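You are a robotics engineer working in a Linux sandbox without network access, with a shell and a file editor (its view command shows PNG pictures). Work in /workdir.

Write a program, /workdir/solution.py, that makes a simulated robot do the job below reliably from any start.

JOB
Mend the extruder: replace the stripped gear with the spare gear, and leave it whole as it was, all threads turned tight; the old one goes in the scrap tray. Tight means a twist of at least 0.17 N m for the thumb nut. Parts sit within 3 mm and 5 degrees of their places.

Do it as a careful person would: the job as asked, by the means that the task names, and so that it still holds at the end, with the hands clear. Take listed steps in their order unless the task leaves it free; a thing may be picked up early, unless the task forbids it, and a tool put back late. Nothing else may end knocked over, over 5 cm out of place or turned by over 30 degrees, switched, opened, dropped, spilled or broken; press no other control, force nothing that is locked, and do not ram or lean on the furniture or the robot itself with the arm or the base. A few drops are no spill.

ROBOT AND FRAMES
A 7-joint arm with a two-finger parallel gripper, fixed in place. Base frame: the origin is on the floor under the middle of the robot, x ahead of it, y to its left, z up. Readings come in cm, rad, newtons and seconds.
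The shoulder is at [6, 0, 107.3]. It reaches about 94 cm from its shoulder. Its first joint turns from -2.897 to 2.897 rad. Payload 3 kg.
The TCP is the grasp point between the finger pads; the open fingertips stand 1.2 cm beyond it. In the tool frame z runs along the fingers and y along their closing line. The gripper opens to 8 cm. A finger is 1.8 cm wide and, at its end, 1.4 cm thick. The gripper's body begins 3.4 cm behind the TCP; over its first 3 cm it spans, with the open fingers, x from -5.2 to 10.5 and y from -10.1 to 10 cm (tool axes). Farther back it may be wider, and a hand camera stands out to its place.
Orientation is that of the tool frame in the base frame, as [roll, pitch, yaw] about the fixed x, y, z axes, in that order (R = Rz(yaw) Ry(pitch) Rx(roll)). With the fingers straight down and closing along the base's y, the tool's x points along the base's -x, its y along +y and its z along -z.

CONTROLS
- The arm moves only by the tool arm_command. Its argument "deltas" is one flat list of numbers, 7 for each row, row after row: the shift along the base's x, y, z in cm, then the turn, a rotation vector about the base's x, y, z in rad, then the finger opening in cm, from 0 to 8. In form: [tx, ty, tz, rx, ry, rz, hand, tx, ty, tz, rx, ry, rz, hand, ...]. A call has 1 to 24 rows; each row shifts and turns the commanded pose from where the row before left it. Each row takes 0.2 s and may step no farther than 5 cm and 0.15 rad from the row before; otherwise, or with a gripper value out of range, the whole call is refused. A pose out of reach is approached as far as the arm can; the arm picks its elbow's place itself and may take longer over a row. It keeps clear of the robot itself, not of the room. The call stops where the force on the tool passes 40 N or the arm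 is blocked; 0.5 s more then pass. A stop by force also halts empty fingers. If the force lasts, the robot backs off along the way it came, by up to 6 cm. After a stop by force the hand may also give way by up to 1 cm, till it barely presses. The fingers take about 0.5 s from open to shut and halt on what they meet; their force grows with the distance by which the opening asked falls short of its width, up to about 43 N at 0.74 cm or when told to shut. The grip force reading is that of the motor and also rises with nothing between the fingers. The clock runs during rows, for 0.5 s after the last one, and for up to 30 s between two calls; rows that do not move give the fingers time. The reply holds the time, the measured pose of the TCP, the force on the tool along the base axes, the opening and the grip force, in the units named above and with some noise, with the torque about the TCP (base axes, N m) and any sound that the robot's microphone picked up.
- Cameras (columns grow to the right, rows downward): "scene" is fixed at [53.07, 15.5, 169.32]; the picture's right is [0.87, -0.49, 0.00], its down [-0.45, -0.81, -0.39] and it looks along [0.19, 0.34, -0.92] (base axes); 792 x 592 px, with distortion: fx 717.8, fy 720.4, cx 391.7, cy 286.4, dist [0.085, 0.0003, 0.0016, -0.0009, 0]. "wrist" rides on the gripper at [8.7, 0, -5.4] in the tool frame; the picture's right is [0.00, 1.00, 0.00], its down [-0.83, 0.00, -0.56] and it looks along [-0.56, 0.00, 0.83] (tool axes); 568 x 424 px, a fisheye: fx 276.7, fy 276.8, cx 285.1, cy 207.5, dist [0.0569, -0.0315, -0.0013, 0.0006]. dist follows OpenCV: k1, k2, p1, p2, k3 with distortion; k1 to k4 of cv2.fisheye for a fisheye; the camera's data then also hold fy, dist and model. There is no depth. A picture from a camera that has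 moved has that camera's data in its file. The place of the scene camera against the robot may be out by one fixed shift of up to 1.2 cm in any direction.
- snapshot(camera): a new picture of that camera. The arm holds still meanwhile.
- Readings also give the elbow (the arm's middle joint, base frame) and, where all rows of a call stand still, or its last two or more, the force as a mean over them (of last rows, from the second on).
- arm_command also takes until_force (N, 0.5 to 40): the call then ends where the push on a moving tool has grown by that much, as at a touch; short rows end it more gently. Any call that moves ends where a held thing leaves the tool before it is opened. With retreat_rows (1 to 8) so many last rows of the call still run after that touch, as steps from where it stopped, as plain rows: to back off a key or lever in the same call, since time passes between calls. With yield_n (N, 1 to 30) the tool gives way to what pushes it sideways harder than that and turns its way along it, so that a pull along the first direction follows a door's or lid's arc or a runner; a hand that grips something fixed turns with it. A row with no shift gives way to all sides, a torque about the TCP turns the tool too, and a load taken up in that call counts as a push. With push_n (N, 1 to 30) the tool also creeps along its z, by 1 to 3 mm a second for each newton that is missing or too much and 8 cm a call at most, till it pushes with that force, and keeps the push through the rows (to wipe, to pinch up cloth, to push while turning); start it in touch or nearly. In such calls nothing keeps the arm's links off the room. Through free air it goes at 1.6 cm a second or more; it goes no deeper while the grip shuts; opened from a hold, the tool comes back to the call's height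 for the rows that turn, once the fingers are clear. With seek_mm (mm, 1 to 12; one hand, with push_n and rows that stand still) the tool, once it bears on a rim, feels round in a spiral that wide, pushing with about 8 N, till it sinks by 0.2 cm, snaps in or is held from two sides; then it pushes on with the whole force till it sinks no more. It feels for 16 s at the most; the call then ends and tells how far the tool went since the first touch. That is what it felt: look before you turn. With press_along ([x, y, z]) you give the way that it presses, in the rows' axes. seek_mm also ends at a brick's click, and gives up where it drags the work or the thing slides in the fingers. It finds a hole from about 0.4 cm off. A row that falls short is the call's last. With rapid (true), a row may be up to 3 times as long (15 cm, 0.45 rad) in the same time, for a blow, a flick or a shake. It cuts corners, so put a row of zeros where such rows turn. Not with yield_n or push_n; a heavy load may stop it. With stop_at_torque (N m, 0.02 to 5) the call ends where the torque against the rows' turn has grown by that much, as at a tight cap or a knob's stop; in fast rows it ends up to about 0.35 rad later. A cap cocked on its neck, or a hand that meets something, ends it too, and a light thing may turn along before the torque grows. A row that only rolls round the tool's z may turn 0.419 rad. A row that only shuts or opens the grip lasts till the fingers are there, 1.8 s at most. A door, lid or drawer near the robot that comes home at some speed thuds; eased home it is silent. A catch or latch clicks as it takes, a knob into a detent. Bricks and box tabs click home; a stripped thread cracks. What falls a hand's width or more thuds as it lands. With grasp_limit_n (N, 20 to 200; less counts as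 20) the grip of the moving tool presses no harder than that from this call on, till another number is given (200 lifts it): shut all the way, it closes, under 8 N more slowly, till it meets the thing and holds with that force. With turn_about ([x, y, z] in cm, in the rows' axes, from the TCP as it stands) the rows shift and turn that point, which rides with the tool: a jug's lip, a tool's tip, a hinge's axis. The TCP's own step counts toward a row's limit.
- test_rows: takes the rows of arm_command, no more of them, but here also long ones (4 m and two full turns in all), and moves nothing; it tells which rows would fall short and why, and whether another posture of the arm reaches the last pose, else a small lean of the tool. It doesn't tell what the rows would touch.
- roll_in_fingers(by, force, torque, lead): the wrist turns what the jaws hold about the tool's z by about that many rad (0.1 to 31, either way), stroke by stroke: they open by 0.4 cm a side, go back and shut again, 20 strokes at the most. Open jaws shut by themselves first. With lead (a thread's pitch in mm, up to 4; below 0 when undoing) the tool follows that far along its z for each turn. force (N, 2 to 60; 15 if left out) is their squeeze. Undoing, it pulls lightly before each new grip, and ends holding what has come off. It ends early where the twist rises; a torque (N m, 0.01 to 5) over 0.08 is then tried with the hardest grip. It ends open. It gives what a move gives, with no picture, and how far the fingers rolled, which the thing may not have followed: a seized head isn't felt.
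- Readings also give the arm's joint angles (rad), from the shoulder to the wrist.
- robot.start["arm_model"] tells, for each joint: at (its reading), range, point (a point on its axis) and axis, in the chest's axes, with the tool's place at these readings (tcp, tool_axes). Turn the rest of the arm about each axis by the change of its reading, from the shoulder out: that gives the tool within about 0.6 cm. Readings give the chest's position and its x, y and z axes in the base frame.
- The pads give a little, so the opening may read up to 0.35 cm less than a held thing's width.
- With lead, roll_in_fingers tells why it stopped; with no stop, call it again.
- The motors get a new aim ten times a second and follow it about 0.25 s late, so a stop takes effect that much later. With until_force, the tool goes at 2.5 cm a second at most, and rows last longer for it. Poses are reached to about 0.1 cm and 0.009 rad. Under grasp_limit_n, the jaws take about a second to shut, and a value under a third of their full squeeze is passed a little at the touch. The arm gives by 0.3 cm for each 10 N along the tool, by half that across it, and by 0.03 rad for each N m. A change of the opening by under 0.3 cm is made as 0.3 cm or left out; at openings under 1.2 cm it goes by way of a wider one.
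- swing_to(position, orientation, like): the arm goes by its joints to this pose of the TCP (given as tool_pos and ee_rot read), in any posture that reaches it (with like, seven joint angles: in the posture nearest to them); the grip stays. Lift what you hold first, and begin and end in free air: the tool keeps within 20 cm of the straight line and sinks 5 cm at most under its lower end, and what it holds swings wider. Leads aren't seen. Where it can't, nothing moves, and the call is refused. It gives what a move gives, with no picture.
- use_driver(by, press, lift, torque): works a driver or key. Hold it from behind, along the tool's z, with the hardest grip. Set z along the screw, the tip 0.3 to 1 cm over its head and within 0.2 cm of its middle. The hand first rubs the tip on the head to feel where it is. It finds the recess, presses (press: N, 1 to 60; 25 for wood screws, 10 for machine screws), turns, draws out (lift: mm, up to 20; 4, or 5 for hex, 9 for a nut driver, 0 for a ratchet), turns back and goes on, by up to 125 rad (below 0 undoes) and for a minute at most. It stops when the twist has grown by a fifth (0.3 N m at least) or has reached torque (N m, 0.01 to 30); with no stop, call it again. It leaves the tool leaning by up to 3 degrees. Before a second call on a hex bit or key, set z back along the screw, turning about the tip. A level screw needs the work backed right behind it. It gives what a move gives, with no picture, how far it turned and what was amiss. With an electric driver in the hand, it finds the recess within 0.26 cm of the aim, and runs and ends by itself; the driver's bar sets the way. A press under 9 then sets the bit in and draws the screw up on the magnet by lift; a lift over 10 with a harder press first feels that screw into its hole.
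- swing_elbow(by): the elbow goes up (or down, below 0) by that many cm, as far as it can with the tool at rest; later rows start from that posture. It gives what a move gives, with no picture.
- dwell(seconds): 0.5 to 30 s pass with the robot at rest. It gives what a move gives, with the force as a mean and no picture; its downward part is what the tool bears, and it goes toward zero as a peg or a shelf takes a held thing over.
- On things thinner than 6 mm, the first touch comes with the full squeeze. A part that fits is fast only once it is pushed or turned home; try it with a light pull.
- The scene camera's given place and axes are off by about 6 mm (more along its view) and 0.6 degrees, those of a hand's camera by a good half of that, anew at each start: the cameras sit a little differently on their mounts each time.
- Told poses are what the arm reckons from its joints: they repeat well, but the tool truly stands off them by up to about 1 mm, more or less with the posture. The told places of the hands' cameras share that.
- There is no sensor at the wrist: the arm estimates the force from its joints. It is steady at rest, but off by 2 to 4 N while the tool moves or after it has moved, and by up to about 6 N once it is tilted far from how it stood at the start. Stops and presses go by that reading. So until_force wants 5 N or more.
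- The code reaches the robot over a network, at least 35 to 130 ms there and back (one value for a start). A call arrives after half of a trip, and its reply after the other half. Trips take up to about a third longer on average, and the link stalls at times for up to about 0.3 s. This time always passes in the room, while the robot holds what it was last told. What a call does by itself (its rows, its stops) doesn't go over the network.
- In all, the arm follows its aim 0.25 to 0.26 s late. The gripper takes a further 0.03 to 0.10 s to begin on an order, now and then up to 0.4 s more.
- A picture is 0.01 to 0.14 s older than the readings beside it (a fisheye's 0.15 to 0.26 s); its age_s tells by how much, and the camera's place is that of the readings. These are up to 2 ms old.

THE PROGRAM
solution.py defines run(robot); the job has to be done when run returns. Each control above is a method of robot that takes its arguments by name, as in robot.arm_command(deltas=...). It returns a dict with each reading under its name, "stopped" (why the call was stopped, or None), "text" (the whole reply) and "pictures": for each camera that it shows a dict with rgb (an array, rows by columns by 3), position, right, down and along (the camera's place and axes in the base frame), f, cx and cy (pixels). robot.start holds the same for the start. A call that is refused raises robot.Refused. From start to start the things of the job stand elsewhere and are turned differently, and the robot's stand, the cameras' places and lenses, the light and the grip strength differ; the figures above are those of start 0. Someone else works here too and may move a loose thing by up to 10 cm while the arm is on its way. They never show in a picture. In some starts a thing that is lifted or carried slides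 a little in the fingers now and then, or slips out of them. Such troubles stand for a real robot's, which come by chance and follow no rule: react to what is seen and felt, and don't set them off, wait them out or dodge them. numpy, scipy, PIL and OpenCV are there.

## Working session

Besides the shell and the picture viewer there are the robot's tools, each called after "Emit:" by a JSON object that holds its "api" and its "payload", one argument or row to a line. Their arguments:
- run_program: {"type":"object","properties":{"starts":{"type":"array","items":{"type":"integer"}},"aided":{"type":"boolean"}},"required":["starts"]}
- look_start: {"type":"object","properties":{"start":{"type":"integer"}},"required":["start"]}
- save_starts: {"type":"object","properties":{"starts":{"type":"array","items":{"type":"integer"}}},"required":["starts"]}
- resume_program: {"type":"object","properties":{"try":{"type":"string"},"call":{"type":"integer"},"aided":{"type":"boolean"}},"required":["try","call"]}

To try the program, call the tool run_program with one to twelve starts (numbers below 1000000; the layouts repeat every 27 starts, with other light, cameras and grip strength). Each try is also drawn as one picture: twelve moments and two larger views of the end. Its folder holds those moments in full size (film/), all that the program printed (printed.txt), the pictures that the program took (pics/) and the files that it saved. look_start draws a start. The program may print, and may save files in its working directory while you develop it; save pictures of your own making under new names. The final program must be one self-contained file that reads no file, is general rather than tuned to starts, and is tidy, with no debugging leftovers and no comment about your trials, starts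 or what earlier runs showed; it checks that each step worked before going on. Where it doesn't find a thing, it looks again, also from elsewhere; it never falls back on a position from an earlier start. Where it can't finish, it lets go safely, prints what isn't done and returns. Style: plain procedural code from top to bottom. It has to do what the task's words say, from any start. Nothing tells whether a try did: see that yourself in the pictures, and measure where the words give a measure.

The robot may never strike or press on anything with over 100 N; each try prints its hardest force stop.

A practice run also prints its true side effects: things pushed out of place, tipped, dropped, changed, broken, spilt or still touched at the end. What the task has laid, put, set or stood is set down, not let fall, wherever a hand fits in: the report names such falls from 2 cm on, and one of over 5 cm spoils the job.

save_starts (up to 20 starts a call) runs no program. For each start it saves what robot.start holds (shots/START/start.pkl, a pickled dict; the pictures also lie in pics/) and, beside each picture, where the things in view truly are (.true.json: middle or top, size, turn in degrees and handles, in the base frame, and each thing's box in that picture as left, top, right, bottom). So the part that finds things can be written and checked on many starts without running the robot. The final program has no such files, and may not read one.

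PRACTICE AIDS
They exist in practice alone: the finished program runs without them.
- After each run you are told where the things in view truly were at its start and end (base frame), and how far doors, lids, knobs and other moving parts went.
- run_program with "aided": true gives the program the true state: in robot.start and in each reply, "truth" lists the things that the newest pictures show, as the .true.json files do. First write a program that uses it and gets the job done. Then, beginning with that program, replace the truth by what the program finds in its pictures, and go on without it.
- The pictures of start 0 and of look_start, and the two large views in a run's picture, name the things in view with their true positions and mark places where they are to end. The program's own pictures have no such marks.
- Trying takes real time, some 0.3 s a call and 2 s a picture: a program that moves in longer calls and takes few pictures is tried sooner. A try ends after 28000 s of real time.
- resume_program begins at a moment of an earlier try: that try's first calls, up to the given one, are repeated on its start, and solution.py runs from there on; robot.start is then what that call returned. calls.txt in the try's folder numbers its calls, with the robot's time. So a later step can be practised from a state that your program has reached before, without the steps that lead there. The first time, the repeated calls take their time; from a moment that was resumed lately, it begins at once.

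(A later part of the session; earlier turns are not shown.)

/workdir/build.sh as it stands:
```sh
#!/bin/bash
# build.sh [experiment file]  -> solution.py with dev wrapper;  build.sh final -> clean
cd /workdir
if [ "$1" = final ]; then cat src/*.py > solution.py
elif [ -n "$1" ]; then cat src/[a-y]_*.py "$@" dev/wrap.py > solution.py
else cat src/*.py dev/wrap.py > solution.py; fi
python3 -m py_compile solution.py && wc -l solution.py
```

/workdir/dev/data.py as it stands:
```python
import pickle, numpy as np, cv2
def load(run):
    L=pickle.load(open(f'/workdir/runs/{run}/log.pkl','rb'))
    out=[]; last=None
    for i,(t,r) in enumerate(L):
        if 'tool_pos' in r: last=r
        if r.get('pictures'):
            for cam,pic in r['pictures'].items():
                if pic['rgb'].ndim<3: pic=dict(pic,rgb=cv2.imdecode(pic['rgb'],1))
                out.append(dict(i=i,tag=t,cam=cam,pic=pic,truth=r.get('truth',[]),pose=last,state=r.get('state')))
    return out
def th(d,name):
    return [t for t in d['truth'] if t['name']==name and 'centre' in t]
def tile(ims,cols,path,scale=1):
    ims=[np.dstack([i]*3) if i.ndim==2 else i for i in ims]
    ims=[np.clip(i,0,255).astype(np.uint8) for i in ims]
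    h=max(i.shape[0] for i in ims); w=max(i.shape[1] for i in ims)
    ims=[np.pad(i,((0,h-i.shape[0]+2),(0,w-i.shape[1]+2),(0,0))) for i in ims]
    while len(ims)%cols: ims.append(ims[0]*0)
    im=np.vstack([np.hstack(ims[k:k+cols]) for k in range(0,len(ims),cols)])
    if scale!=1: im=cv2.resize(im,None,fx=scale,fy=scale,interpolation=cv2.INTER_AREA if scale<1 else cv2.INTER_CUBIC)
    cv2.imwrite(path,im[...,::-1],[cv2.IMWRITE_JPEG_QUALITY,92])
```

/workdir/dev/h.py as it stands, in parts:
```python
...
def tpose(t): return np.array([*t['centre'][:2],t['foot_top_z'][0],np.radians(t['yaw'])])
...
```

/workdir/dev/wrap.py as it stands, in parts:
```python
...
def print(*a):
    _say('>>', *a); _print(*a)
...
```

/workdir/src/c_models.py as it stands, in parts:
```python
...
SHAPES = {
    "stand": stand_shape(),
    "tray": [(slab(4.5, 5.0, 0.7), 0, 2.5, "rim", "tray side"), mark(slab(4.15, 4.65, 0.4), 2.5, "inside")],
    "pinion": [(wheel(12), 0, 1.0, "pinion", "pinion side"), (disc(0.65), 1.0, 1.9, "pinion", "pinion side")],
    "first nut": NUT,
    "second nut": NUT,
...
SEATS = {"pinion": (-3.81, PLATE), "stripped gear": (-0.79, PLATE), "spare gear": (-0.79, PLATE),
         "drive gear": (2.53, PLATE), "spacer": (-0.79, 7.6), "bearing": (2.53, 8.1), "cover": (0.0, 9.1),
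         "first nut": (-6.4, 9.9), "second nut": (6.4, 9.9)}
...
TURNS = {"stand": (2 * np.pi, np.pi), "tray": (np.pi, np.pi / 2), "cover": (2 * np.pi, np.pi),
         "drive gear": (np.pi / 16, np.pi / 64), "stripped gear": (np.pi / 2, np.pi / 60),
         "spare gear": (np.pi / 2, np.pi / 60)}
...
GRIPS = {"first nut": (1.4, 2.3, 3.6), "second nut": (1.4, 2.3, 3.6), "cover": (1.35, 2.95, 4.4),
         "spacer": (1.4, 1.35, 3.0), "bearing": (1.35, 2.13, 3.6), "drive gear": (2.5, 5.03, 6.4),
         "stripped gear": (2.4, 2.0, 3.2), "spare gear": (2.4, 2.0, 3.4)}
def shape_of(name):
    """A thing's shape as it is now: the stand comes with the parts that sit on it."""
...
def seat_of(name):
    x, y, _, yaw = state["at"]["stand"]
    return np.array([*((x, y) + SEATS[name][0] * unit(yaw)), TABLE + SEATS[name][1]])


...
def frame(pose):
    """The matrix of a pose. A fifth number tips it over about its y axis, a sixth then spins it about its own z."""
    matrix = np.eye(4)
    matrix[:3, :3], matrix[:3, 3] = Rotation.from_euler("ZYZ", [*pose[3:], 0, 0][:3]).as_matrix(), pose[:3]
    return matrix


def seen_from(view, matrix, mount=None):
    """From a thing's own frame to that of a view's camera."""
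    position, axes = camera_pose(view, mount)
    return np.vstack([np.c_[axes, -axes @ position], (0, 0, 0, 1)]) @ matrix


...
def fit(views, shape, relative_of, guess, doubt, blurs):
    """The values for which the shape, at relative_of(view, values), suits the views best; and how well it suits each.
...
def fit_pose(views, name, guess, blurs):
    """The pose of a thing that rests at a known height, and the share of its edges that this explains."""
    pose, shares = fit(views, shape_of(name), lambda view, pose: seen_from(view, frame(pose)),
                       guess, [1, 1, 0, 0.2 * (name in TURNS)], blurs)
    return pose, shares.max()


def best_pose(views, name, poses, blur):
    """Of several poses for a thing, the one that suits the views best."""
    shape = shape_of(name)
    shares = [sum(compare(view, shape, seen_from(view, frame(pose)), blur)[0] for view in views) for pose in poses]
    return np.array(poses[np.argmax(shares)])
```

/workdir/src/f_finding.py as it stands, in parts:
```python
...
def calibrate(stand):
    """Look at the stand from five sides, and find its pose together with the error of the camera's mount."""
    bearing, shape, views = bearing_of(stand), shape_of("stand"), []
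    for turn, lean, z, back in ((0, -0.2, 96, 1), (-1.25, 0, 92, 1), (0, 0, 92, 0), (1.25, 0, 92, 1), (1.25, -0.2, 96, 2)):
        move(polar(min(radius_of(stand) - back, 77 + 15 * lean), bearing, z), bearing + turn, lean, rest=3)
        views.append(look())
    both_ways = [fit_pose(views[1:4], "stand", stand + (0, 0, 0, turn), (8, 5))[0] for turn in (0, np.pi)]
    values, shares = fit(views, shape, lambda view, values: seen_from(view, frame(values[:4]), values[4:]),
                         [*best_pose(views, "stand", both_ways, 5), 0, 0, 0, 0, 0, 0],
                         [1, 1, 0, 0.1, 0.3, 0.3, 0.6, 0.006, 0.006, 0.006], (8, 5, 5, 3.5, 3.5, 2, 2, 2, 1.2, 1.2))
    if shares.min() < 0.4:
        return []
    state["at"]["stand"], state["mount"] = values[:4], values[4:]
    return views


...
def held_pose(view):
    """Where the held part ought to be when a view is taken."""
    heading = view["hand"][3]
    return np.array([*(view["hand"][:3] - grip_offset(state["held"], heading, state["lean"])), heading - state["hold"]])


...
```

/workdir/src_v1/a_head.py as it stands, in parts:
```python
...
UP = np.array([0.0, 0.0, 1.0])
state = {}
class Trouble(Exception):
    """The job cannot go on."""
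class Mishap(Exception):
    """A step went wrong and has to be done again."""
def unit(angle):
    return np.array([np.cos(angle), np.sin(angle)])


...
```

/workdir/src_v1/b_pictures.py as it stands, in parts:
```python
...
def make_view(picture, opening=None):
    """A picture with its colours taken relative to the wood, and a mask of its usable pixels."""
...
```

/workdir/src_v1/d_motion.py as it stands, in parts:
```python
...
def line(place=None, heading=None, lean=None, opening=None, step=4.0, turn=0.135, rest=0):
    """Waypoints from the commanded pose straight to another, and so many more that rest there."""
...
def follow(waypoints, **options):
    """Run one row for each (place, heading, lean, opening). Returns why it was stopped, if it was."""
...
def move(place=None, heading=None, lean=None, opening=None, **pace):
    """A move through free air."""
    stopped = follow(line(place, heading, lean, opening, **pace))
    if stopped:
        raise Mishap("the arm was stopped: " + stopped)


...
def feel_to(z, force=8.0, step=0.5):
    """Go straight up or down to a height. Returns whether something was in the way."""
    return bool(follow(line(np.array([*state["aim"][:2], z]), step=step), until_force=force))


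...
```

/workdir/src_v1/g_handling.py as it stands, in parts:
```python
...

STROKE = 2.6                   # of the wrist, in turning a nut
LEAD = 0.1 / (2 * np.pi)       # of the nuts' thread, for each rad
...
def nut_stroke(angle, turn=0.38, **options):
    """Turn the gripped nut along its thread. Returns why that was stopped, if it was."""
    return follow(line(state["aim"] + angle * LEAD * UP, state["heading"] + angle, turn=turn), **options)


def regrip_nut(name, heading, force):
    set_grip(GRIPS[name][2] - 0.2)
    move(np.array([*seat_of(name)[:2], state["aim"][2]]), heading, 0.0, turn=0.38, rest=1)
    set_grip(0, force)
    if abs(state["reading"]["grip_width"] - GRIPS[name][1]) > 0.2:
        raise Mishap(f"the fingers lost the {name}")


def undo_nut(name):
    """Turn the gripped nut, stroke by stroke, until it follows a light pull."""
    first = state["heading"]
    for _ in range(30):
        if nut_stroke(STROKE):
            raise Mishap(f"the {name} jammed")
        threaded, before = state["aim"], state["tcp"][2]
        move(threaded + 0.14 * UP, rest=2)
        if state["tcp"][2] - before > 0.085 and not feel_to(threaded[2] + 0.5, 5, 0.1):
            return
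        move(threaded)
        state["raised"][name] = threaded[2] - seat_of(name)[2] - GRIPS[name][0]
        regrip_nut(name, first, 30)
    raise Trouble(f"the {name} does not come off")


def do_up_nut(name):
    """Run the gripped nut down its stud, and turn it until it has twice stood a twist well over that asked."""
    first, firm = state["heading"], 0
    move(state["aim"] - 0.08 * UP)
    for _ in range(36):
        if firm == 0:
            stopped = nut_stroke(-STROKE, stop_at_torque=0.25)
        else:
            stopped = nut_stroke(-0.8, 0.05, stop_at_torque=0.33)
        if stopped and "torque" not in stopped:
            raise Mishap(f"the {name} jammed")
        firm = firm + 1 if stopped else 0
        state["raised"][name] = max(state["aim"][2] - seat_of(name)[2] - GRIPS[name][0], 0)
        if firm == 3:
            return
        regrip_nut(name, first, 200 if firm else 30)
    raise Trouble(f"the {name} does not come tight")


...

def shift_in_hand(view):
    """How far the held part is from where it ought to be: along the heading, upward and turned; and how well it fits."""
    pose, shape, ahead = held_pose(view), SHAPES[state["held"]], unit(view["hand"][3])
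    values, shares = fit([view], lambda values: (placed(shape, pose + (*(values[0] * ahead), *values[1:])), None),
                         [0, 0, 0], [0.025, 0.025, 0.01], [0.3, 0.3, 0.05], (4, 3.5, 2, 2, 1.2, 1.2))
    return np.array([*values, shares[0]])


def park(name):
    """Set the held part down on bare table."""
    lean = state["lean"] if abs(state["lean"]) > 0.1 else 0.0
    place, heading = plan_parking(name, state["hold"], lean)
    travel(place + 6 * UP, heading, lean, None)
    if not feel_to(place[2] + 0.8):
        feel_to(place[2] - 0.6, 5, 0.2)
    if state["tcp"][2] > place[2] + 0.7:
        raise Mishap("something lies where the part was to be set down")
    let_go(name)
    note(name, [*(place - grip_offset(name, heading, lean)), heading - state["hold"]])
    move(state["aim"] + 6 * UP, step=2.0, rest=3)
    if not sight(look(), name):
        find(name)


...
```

```bash
cd /workdir; cat dev/wrap.py dev/h.py dev/env.py dev/t6.py; ls runs; ls runs/012_start1 | head; cat shots/1/pics/*scene*.true.json | head -c 3500
```

```text
# ======== dev wrapper
import pickle as _pk, time as _time, traceback as _tb, sys as _sys, copy as _copy
LOG = []; _out = []
NM = {'first nut': 'thumb nut', 'second nut': 'thumb nut', 'cover': 'gear cover', 'spacer': 'axle spacer', 'bearing': 'thrust bearing', 'tray': 'scrap tray', 'stand': 'extruder stand'}
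def _stack():
    f = _sys._getframe(2); names = []
    while f:
        n = f.f_code.co_name
        if n in globals() and not n.startswith('_') and n not in ('run', 'mend', 'follow', 'bring'): names.append(n + (':' + f.f_locals['name'] if isinstance(f.f_locals.get('name'), str) and n in ('take_off', 'pick_up', 'park', 'scrap', 'put_on', 'find') else ''))
        f = f.f_back
    return '/'.join(names[::-1])
def _say(*a):
    _out.append('%d %.0fs ' % (len(LOG) - 1, state['reading']['time_s']) + ' '.join(str(x) for x in a))
def _snap_state():
    return _copy.deepcopy({k: v for k, v in state.items() if k not in ('robot', 'reading', 'grid', 'heights')})
class Proxy:
    def __init__(s, robot):
        s._r = robot; s.start = robot.start; s.Refused = robot.Refused; LOG.append(('start', robot.start)); s.truth = robot.start.get('truth', [])
    def __getattr__(s, name):
        f = getattr(s._r, name)
        def call(**kw):
            r = f(**kw)
            q = dict(r); q['call'] = (name, kw); q.pop('text', None)
            if name == 'snapshot':
                q['state'] = _snap_state()
                q['pictures'] = {c: dict(p, rgb=cv2.imencode('.png', p['rgb'])[1]) for c, p in r['pictures'].items()}
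            for k in ('chest position', 'chest axes'): q.pop(k, None)
            LOG.append((_stack(), q))
            if r.get('truth'): s.truth = r['truth']
            odd = {k: v for k, v in r.items() if k not in _KNOWN and not k.startswith('stopped in')}
            if odd or (r.get('stopped') and 'as was asked' not in r['stopped'] and 'amount asked' not in r['stopped']): _say('!!', LOG[-1][0], r.get('stopped'), odd)
            return r
        return call
_KNOWN = ['stopped', 'text', 'time_s', 'tool_pos', 'ee_rot', 'ft_force', 'torque', 'grip_width', 'finger_force', 'joint angles', 'elbow', "joints allow a turn about the tool's z of", 'chest position', 'chest axes', 'truth', 'pictures', 'mean force', 'stops so far', 'taken']
def truth(name, near=None):
    T = [t for t in state['robot'].truth if t['name'] == NM.get(name, name) and 'centre' in t]
    if not T: return None
    t = min(T, key=lambda t: 0 if near is None else np.linalg.norm(np.array(t['centre'][:2]) - near[:2]))
    return np.array([*t['centre'][:2], t['foot_top_z'][0], np.radians(t['yaw']), t.get('tilt', 0)])
def _spy(fn, after):
    f = globals()[fn]
    def _w(*a, **k):
        r = f(*a, **k); after(r, *a, **k); return r
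    globals()[fn] = _w
_last = {}
def _a_fit(r, views, name, guess, blurs, *a): _last['share'] = r[1]
def _a_sight(r, view, name):
    p = state['at'][name]; t = truth(name, p)
    e = '' if t is None else 'err %s yaw %.1f tilt %s' % (turned(p[:2] - t[:2], -view['hand'][3]).round(2), np.degrees(wrap(p[3] - t[3], TURNS.get(name, (1e-9,))[0])), t[4])
    _say('sight', name, 'OK' if r else 'FAILED', 'z %.0f share %.2f' % (view['hand'][2], _last['share']), p.round(2), e)
def _a_hand(r, view):
    p = held_pose(view); t = truth(state['held'], p)
    e = '' if t is None else 'true %s dz %.2f yaw %.1f tilt %s' % (turned(t[:2] - p[:2], -view['hand'][3]).round(2), t[2] - p[2], np.degrees(wrap(t[3] - p[3], TURNS.get(state['held'], (1e-9,))[0])), t[4])
    _say('inhand', state['held'], np.round(r, 2), e)
_spy('fit_pose', _a_fit); _spy('sight', _a_sight); _spy('shift_in_hand', _a_hand)
_spy('calibrate', lambda r, s: _say('calib', len(r), (state['mount'] * [1, 1, 1, 1e3, 1e3, 1e3]).round(2)))
_spy('feel_to', lambda r, z, *a: r and _say('touch', _stack(), 'goal %.2f' % z, state['tcp'], state['reading']['ft_force']))
_spy('plan_parking', lambda r, *a: _say('parking', a[0], r[0].round(1), '%.2f' % r[1]))
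for _n in ('take_off', 'pick_up', 'park', 'scrap', 'put_on', 'undo_nut', 'do_up_nut', 'thread_on'):
    _spy(_n, lambda r, name, _n=_n: _say('done', _n, name, r if r is not None else '', state['tcp']))
_print = print
def print(*a):
    _say('>>', *a); _print(*a)
_run = run
def run(robot):
    np.set_printoptions(precision=2, suppress=True, linewidth=200)
    t0 = _time.time()
    try:
        _run(Proxy(robot))
    finally:
        _pk.dump(LOG, open('log.pkl', 'wb')); open('trace.txt', 'w').write('\n'.join(_out) + '\n')
        _print('real %.0f cpu %.0f sim %.0f calls %d' % (_time.time() - t0, _time.process_time(), state['reading']['time_s'], len(LOG)))
exec(open('env.py').read())
import time
NM={'thumb nut':'first nut','gear cover':'cover','axle spacer':'spacer','thrust bearing':'bearing','drive gear':'drive gear','stripped gear':'stripped gear','spare gear':'spare gear','scrap tray':'tray','extruder stand':'stand'}
def overlay(v,shape,M,k=2,m=10):
    rel=seen_from(v,M); px=lens(v,corners_of(shape,rel)); lo=np.clip(px.min(0)-m,0,(560,416)).astype(int); w=(*lo,*np.clip(px.max(0)+m,lo+8,(568,424)).astype(int))
    c,_=paint(v,shape,rel,w,k)
    im=cv2.resize((255*(v['rgb'][w[1]:w[3],w[0]:w[2]]/255.)**.7).astype(np.uint8),None,fx=k,fy=k,interpolation=cv2.INTER_CUBIC)
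    e=(c!=np.roll(c,1,0))|(c!=np.roll(c,1,1)); im[e]=im[e]//2+np.uint8([0,127,127]); return im
def tpose(t): return np.array([*t['centre'][:2],t['foot_top_z'][0],np.radians(t['yaw'])])
def restore(d):
    state.update(d['state']); v=make_view(d['pic'],d['pose']['grip_width']); v['hand']=np.array([*state['tcp'],heading_of(state['tcp axes'])]); return v
import glob,sys
sys.path.insert(0,'/workdir/dev')
from data import *
for f in sorted(glob.glob('/workdir/src/[a-y]_*.py')): exec(compile(open(f).read(),f,'exec'),globals())
state['mount']=np.zeros(6)
state['camera place']=np.array([8.67,0,-5.34]); state['camera axes']=np.array([[0,1,0],[-.8268,0,-.5625],[-.5625,0,.8268]])
np.set_printoptions(precision=2,suppress=True,linewidth=200)
exec(open('t5.py').read().split("if __name__")[0])
ims=[]
for run in sys.argv[1:]:
    D=load(run); t0=time.time()
    state.update(held=None,edge=None,at={},raised={},heading=0.7,lean=0); state['fitted']={p:0 for p in SEATS if p!='spare gear'}
    V=[make_view(d['pic'],8) for d in D if d['tag'] in('survey','calib')]
    T={}
    for d in D:
        for t in d['truth']:
            if t['name'] in NM and 'centre' in t: T.setdefault(NM[t['name']],tpose(t))
    state['at']['stand']=T['stand']
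    map_bench(V,T['stand']); raw=carve_heights(V,state['grid'])
    for n in('spare gear','tray'):
        pick_out(V[:5],n); e=state['at'][n][:2]-T[n][:2] if n in T else None
        note(n,T.get(n,state['at'][n])); print(run,n,e,end=' ')
    print('map %.1fs'%(time.time()-t0),end=' '); t0=time.time()
    g=plan_grip('spare gear')
    if g[2]:
        hold=g[1]-state['at'].pop('spare gear')[3]; p,h=plan_parking('spare gear',hold,g[2]); note('spare gear',[*(p-grip_offset('spare gear',h,g[2])),h-hold])
    for n in ["first nut", "second nut", "cover", "spacer", "bearing", "drive gear"]:
        try: del state['fitted'][n]; p,h=plan_parking(n,0,0.); note(n,[*p[:2],76,h])
        except Trouble as e: print(e)
    g=plan_grip('spare gear'); s=plan_scrapping()
    print('plan %.1fs'%(time.time()-t0),'spare lean',g and g[2],g and '%.1f'%clearance(free_room('spare gear'),*g,3.4),'scrap z %.1f clear %.1f'%(s[0][2],clearance(free_room('tray'),*s,3.0)))
    H=np.max([state['heights']]+[heights_of(placed(shape_of(n),p)) for n,p in state['at'].items()],0)
    im=cv2.applyColorMap(np.clip(H*18,0,255).astype(np.uint8),cv2.COLORMAP_TURBO)[...,::-1].copy()
    im[abs(state['grid']@state['edge'][0]-state['edge'][1])<.3]=255
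    im=cv2.resize(im,None,fx=2,fy=2,interpolation=cv2.INTER_NEAREST)
    for pl in (g,s):
        if pl: cv2.polylines(im,[cells(pl[0][:2]+turned([(4,10),(-4,10),(-4,2),(-10,0),(-4,-2),(-4,-10),(4,-10)],pl[1]))*2],True,(255,255,255))
    ims.append(im[::-1])
tile(ims,4,'/tmp/m.jpg')
003_start1
004_start1
005_start18
006_start1
007_start1
008_start1
009_start1
010_start0
010_start13
010_start16
010_start17
010_start23
010_start25
011_start1
011_start2
011_start3
011_start4
011_start5
011_start6
011_start7
011_start8
011_start9
012_start1
012_start17
012_start7
calls.txt
film
film.png
log.pkl
pics
printed.txt
solution.py
trace.txt
{"time_s": 0.0, "things": [{"name": "extruder stand", "centre": [50.6, 49.6, 81.5], "size": [17.0, 10.0, 11.0], "yaw": -23.0, "tilt": 0, "foot_top_z": [76.0, 87.0], "box": [313, 204, 406, 265]}, {"name": "motor pinion", "centre": [47.1, 51.1, 82.5], "size": [2.1, 2.1, 1.9], "yaw": -23.0, "tilt": 0, "foot_top_z": [81.6, 83.5], "box": [331, 222, 340, 235]}, {"name": "spare gear", "centre": [62.1, 24.0, 77.0], "size": [4.5, 4.5, 2.0], "yaw": 65.0, "tilt": 0, "foot_top_z": [76.0, 78.0], "box": [459, 331, 485, 356]}, {"name": "drive gear", "centre": [53.0, 48.6, 82.8], "size": [5.1, 5.1, 2.5], "yaw": -23.0, "tilt": 0, "foot_top_z": [81.6, 84.1], "box": [359, 213, 386, 243]}, {"name": "gear cover", "centre": [50.6, 49.6, 85.5], "size": [15.2, 3.0, 0.8], "yaw": -23.0, "tilt": 0, "foot_top_z": [85.1, 85.9], "box": [311, 213, 402, 234]}, {"name": "thumb nut", "centre": [44.8, 52.2, 86.6], "size": [2.4, 2.4, 1.4], "yaw": -23.0, "tilt": 0, "foot_top_z": [85.9, 87.3], "box": [311, 212, 326, 229]}, {"name": "thumb nut", "centre": [56.5, 47.1, 86.6], "size": [2.4, 2.4, 1.4], "yaw": -23.0, "tilt": 0, "foot_top_z": [85.9, 87.3], "box": [388, 215, 403, 230]}, {"name":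 "stripped gear", "centre": [49.9, 49.9, 82.6], "size": [4.5, 4.5, 2.0], "yaw": -23.0, "tilt": 0, "foot_top_z": [81.6, 83.6], "box": [343, 233, 363, 243]}, {"name": "scrap tray", "top": [32.5, 59.4, 76.4], "size": [8.2, 9.2], "yaw": -45.0}, {"name": "scrap tray", "centre": [32.5, 59.4, 77.2], "size": [9.0, 10.0, 2.5], "yaw": -45.0, "tilt": 0, "foot_top_z": [76.0, 78.5], "box": [233, 190, 282, 258]}, {"name": "orange filament spool", "centre": [24.0, 73.5, 79.1], "size": [19.0, 19.0, 6.2], "yaw": -30.0, "tilt": 0, "foot_top_z": [76.0, 82.2], "box": [122, 108, 233, 187]}]}
```

View /workdir/start0/pics/000_scene.png

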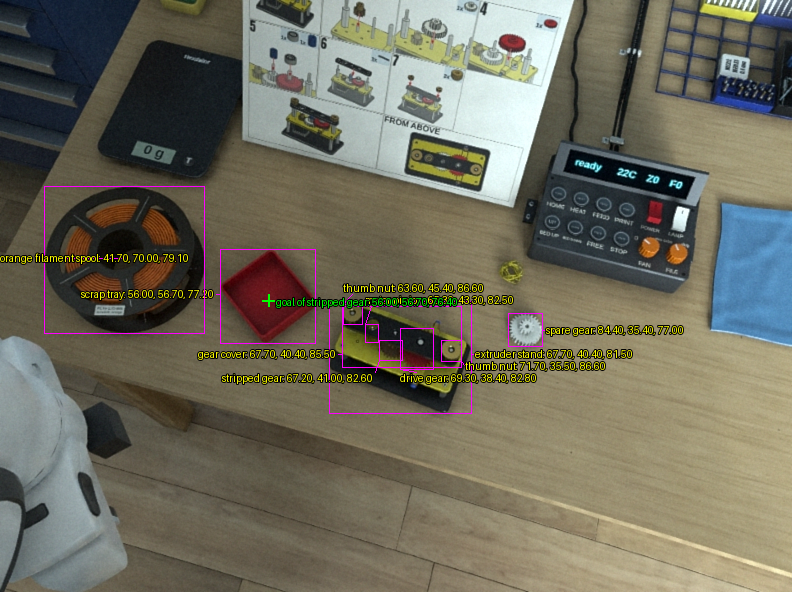

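```bash
cd /workdir; cat dev/data.py; python3 - <<'E'
import re
p='src/g_handling.py'; s=open(p).read()
a=s.index('def shift_in_hand'); b=s.index('def park')
s=s[:a]+'''def shift_in_hand(view):
    """How far the held part is from where it ought to be: along the heading, upward and turned; and how well it fits."""
    pose, ahead = held_pose(view), unit(view["hand"][3])
    values, shares = fit([view], SHAPES[state["held"]],
                         lambda view, shift: seen_from(view, frame(pose + (*(shift[0] * ahead), *shift[1:]))),
                         [0, 0, 0], [0.3, 0.3, 0.05 * (state["held"] in TURNS)], (4, 3.5, 2, 2, 1.2, 1.2))
    return np.array([*values, shares[0]])


'''+s[b:]
open(p,'w').write(s)
E
cat > dev/t7.py <<'E'
exec(open('h.py').read())
for run in sys.argv[1:]:
    D=load(run)
    state.update(held=None,edge=None,at={},raised={},heading=0.7,lean=0,mount=np.zeros(6)); state['fitted']={p:0 for p in SEATS if p!='spare gear'}
    V=[make_view(d['pic'],8) for d in D if 'calib' in d['tag']][:5]
    T=[tpose(t) for d in D for t in d['truth'] if t['name']=='extruder stand' and 'centre' in t][0]
    g=T+(.6,-.5,0,.04); shape=shape_of('stand'); t0=time.time()
    g=fit_pose(V[1:4],'stand',g,(8,5))[0]
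    for bl in [(8,5,5,3.5,3.5,2,2,2,1.2,1.2),(8,5,5,5,3.5,3.5,3.5,2,2,2,2,2,1.2,1.2,1.2,1.2)]:
        values,shares=fit(V,shape,lambda view, values: seen_from(view, frame(values[:4]), values[4:]),[*g,0,0,0,0,0,0],[1, 1, 0, 0.1, 0.3, 0.3, 0.6, 0.006, 0.006, 0.006],bl)
        print(run,len(V),(values[:4]-T).round(2),(values[4:]*[1,1,1,1e3,1e3,1e3]).round(2),shares.round(2),'%.0f'%(time.time()-t0))
E
cd dev; (python3 t7.py 012_start17 012_start1 012_start7 011_start3 & python3 t7.py 010_start0 010_start13 011_start5 011_start8; wait)
```

```text
import pickle, numpy as np, cv2
def load(run):
    L=pickle.load(open(f'/workdir/runs/{run}/log.pkl','rb'))
    out=[]; last=None
    for i,(t,r) in enumerate(L):
        if 'tool_pos' in r: last=r
        if r.get('pictures'):
            for cam,pic in r['pictures'].items():
                if pic['rgb'].ndim<3: pic=dict(pic,rgb=cv2.imdecode(pic['rgb'],1))
                out.append(dict(i=i,tag=t,cam=cam,pic=pic,truth=r.get('truth',[]),pose=last,state=r.get('state')))
    return out
def th(d,name):
    return [t for t in d['truth'] if t['name']==name and 'centre' in t]
def tile(ims,cols,path,scale=1):
    ims=[np.dstack([i]*3) if i.ndim==2 else i for i in ims]
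    ims=[np.clip(i,0,255).astype(np.uint8) for i in ims]
    h=max(i.shape[0] for i in ims); w=max(i.shape[1] for i in ims)
    ims=[np.pad(i,((0,h-i.shape[0]+2),(0,w-i.shape[1]+2),(0,0))) for i in ims]
    while len(ims)%cols: ims.append(ims[0]*0)
    im=np.vstack([np.hstack(ims[k:k+cols]) for k in range(0,len(ims),cols)])
    if scale!=1: im=cv2.resize(im,None,fx=scale,fy=scale,interpolation=cv2.INTER_AREA if scale<1 else cv2.INTER_CUBIC)
    cv2.imwrite(path,im[...,::-1],[cv2.IMWRITE_JPEG_QUALITY,92])
Still running in the background as job /tmp/bash_jobs.1000/8acc5f70be22 (pid 4226).
```

```bash
cat /tmp/bash_jobs.1000/8acc5f70be22/stdout /tmp/bash_jobs.1000/8acc5f70be22/stderr; top -b -n1 | head -12
```

```text
import pickle, numpy as np, cv2
def load(run):
    L=pickle.load(open(f'/workdir/runs/{run}/log.pkl','rb'))
    out=[]; last=None
    for i,(t,r) in enumerate(L):
        if 'tool_pos' in r: last=r
        if r.get('pictures'):
            for cam,pic in r['pictures'].items():
                if pic['rgb'].ndim<3: pic=dict(pic,rgb=cv2.imdecode(pic['rgb'],1))
                out.append(dict(i=i,tag=t,cam=cam,pic=pic,truth=r.get('truth',[]),pose=last,state=r.get('state')))
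    return out
def th(d,name):
    return [t for t in d['truth'] if t['name']==name and 'centre' in t]
def tile(ims,cols,path,scale=1):
    ims=[np.dstack([i]*3) if i.ndim==2 else i for i in ims]
    ims=[np.clip(i,0,255).astype(np.uint8) for i in ims]
    h=max(i.shape[0] for i in ims); w=max(i.shape[1] for i in ims)
    ims=[np.pad(i,((0,h-i.shape[0]+2),(0,w-i.shape[1]+2),(0,0))) for i in ims]
    while len(ims)%cols: ims.append(ims[0]*0)
    im=np.vstack([np.hstack(ims[k:k+cols]) for k in range(0,len(ims),cols)])
    if scale!=1: im=cv2.resize(im,None,fx=scale,fy=scale,interpolation=cv2.INTER_AREA if scale<1 else cv2.INTER_CUBIC)
    cv2.imwrite(path,im[...,::-1],[cv2.IMWRITE_JPEG_QUALITY,92])
012_start17 5 [-0.04 -0.07  0.   -0.  ] [ 0.28 -0.47 -0.3   0.   -7.47  0.24] [0.76 0.72 0.68 0.72 0.78] 60
012_start17 5 [-0.04 -0.07  0.    0.  ] [ 0.27 -0.46 -0.31 -0.78 -8.18  1.01] [0.77 0.73 0.68 0.73 0.78] 160
012_start1 5 [-0.02  0.06  0.    0.  ] [ 0.12 -0.16 -0.51  3.27 -2.45  0.97] [0.76 0.78 0.69 0.74 0.74] 56
012_start1 5 [-0.01  0.06  0.    0.  ] [ 0.11 -0.15 -0.52  2.91 -2.8   0.91] [0.76 0.78 0.7  0.75 0.75] 140
012_start7 5 [-0.05 -0.08  0.   -0.  ] [ 0.05  0.26 -0.14  8.85  2.3   1.55] [0.76 0.74 0.7  0.68 0.72] 59
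012_start7 5 [-0.04 -0.08  0.   -0.  ] [ 0.05  0.26 -0.14  8.78  2.28  1.93] [0.75 0.74 0.7  0.68 0.72] 133
011_start3 5 [-0.04  0.03  0.   -0.  ] [-0.42 -0.24  1.08 -1.21 -4.39 -2.75] [0.74 0.7  0.68 0.7  0.76] 72
011_start3 5 [-0.04  0.03  0.   -0.01] [-0.41 -0.24  1.08 -1.36 -4.27 -2.97] [0.74 0.7  0.68 0.7  0.76] 166
010_start0 5 [-0.04 -0.01  0.    0.  ] [-0.1  -0.12 -0.42  1.04  0.83  0.82] [0.3  0.71 0.71 0.59 0.74] 67
010_start0 5 [-0.04 -0.01  0.    0.  ] [-0.1  -0.12 -0.42  0.9   0.74  0.86] [0.31 0.71 0.72 0.59 0.74] 183
010_start13 5 [ 0.22 -0.25  0.    0.  ] [-0.35 -0.13 -0.67  6.89  0.11  4.98] [0.66 0.57 0.7  0.49 0.71] 68
010_start13 5 [ 0.21 -0.24  0.    0.  ] [-0.36 -0.13 -0.67  6.92 -0.78  5.33] [0.65 0.56 0.7  0.5  0.7 ] 160
011_start5 5 [ 0.08 -0.14  0.   -0.01] [ 0.12  0.31  0.16 -0.17 -5.75 -5.74] [0.78 0.68 0.67 0.67 0.79] 71
011_start5 5 [ 0.08 -0.14  0.   -0.01] [ 0.12  0.31  0.16 -0.21 -5.87 -5.74] [0.78 0.68 0.68 0.67 0.79] 154
011_start8 5 [ 0.02 -0.04  0.   -0.01] [ 0.08  0.03 -0.38  5.45 -2.54 -5.22] [0.75 0.68 0.62 0.72 0.81] 67
011_start8 5 [ 0.02 -0.04  0.   -0.01] [ 0.08  0.03 -0.38  5.33 -2.63 -5.24] [0.76 0.68 0.62 0.72 0.81] 111
top - 21:19:01 up  4:36,  0 users,  load average: 1.64, 2.72, 1.76
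Tasks: 79 total, 1 running, 78 sleep, 0 d-sleep, 0 stopped, 0 zombie
%Cpu(s):  0.0 us,  0.0 sy,  0.0 ni,100.0 id,  0.0 wa,  0.0 hi,  0.0 si,  0.0 st 
MiB Mem :   3984.7 total,   3503.7 free,    343.7 used,    358.4 buff/cache     
MiB Swap:      0.0 total,      0.0 free,      0.0 used.   3641.1 avail Mem 

  PID USER      PR  NI    VIRT    RES    SHR S  %CPU  %MEM     TIME+ COMMAND
    1 root      10 -10   65220  13460  10196 S   0.0   0.3   0:38.86 process_a+
    2 root      20   0       0      0      0 S   0.0   0.0   0:00.00 kthreadd
    3 root      20   0       0      0      0 S   0.0   0.0   0:00.00 pool_work+
    4 root       0 -20       0      0      0 I   0.0   0.0   0:00.00 kworker/R+
    5 root       0 -20       0      0      0 I   0.0   0.0   0:00.00 kworker/R+
```

```bash
cd /workdir; python3 - <<'E'
p='src/f_finding.py'; s=open(p).read()
old=s[s.index('    values, shares = fit(views, shape, lambda view, values: seen_from(view, frame(values[:4]), values[4:]),'):s.index('    if shares.min() < 0.4:')]
new='''    values = [*best_pose(views, "stand", both_ways, 5), 0, 0, 0, 0, 0, 0]
    for blurs in ((8, 5, 5, 3.5, 3.5, 2, 2), (3.5, 2, 2, 1.2, 1.2)):
        values, shares = fit(views, shape, lambda view, values: seen_from(view, frame(values[:4]), values[4:]),
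                             values, [1, 1, 0, 0.1, 0.3, 0.3, 0.6, 0.006, 0.006, 0.006], blurs)
'''
s=s.replace(old,new); open(p,'w').write(s)
p='src/g_handling.py'; s=open(p).read()
s=s.replace('STROKE = 2.6 ','STROKE = 3.0 ')
old=s[s.index('def regrip_nut'):s.index('def do_up_nut')]
new='''def regrip_nut(name, heading, force):
    opening = GRIPS[name][2] - 0.2
    back = line(np.array([*seat_of(name)[:2], state["aim"][2]]), heading, 0.0, opening, turn=0.38, rest=2)
    stopped = follow(line(opening=opening) + back + [(*back[-1][:3], 0)], grasp_limit_n=force)
    if stopped or abs(state["reading"]["grip_width"] - GRIPS[name][1]) > 0.2:
        raise Mishap(f"the fingers lost the {name}")


def undo_nut(name):
    """Turn the gripped nut, stroke by stroke, until it follows a light pull."""
    first = state["heading"]
    for _ in range(30):
        if nut_stroke(STROKE):
            raise Mishap(f"the {name} jammed")
        threaded, before = state["aim"], state["tcp"][2]
        state["raised"][name] = threaded[2] - seat_of(name)[2] - GRIPS[name][0]
        if state["raised"][name] > 0.45:
            move(threaded + 0.14 * UP, rest=2)
            if state["tcp"][2] - before > 0.085 and not feel_to(threaded[2] + 0.5, 5, 0.1):
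                return
            move(threaded)
        regrip_nut(name, first, 30)
    raise Trouble(f"the {name} does not come off")


'''
s=s.replace(old,new); open(p,'w').write(s)
E
./build.sh; grep -n "undo_nut\|do_up" runs/012_start1/trace.txt | head -20; tail -3 runs/012_start1/printed.txt
```

```text
1217 solution.py
18:132 213s done undo_nut first nut  [44.69 52.15 88.38]
28:252 394s done undo_nut second nut  [56.45 47.17 88.43]
165:605 978s !! put_on:second nut/do_up_nut/nut_stroke stopped in row 2: the torque grew by the amount asked; the commanded pose is now the measured one {'stopped in row 2': 'the torque grew by the amount asked; the commanded pose is now the measured one'}
166:609 982s !! put_on:second nut/do_up_nut/nut_stroke stopped in row 4: the torque grew by the amount asked; the commanded pose is now the measured one {'stopped in row 4': 'the torque grew by the amount asked; the commanded pose is now the measured one'}
167:613 987s !! put_on:second nut/do_up_nut/nut_stroke stopped in row 3: the torque grew by the amount asked; the commanded pose is now the measured one {'stopped in row 3': 'the torque grew by the amount asked; the commanded pose is now the measured one'}
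168:613 988s done do_up_nut second nut  [56.65 47.22 87.22]
183:664 1065s !! put_on:first nut/do_up_nut/nut_stroke stopped in row 6: the torque grew by the amount asked; the commanded pose is now the measured one {'stopped in row 6': 'the torque grew by the amount asked; the commanded pose is now the measured one'}
184:704 1135s !! put_on:first nut/do_up_nut/nut_stroke stopped in row 6: the torque grew by the amount asked; the commanded pose is now the measured one {'stopped in row 6': 'the torque grew by the amount asked; the commanded pose is now the measured one'}
185:708 1140s !! put_on:first nut/do_up_nut/nut_stroke stopped in row 6: the torque grew by the amount asked; the commanded pose is now the measured one {'stopped in row 6': 'the torque grew by the amount asked; the commanded pose is now the measured one'}
186:712 1145s !! put_on:first nut/do_up_nut/nut_stroke stopped in row 8: the torque grew by the amount asked; the commanded pose is now the measured one {'stopped in row 8': 'the torque grew by the amount asked; the commanded pose is now the measured one'}
187:712 1148s done do_up_nut first nut  [44.89 51.95 87.15]
The extruder is mended.
real 2696 cpu 60 sim 1152 calls 716
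```

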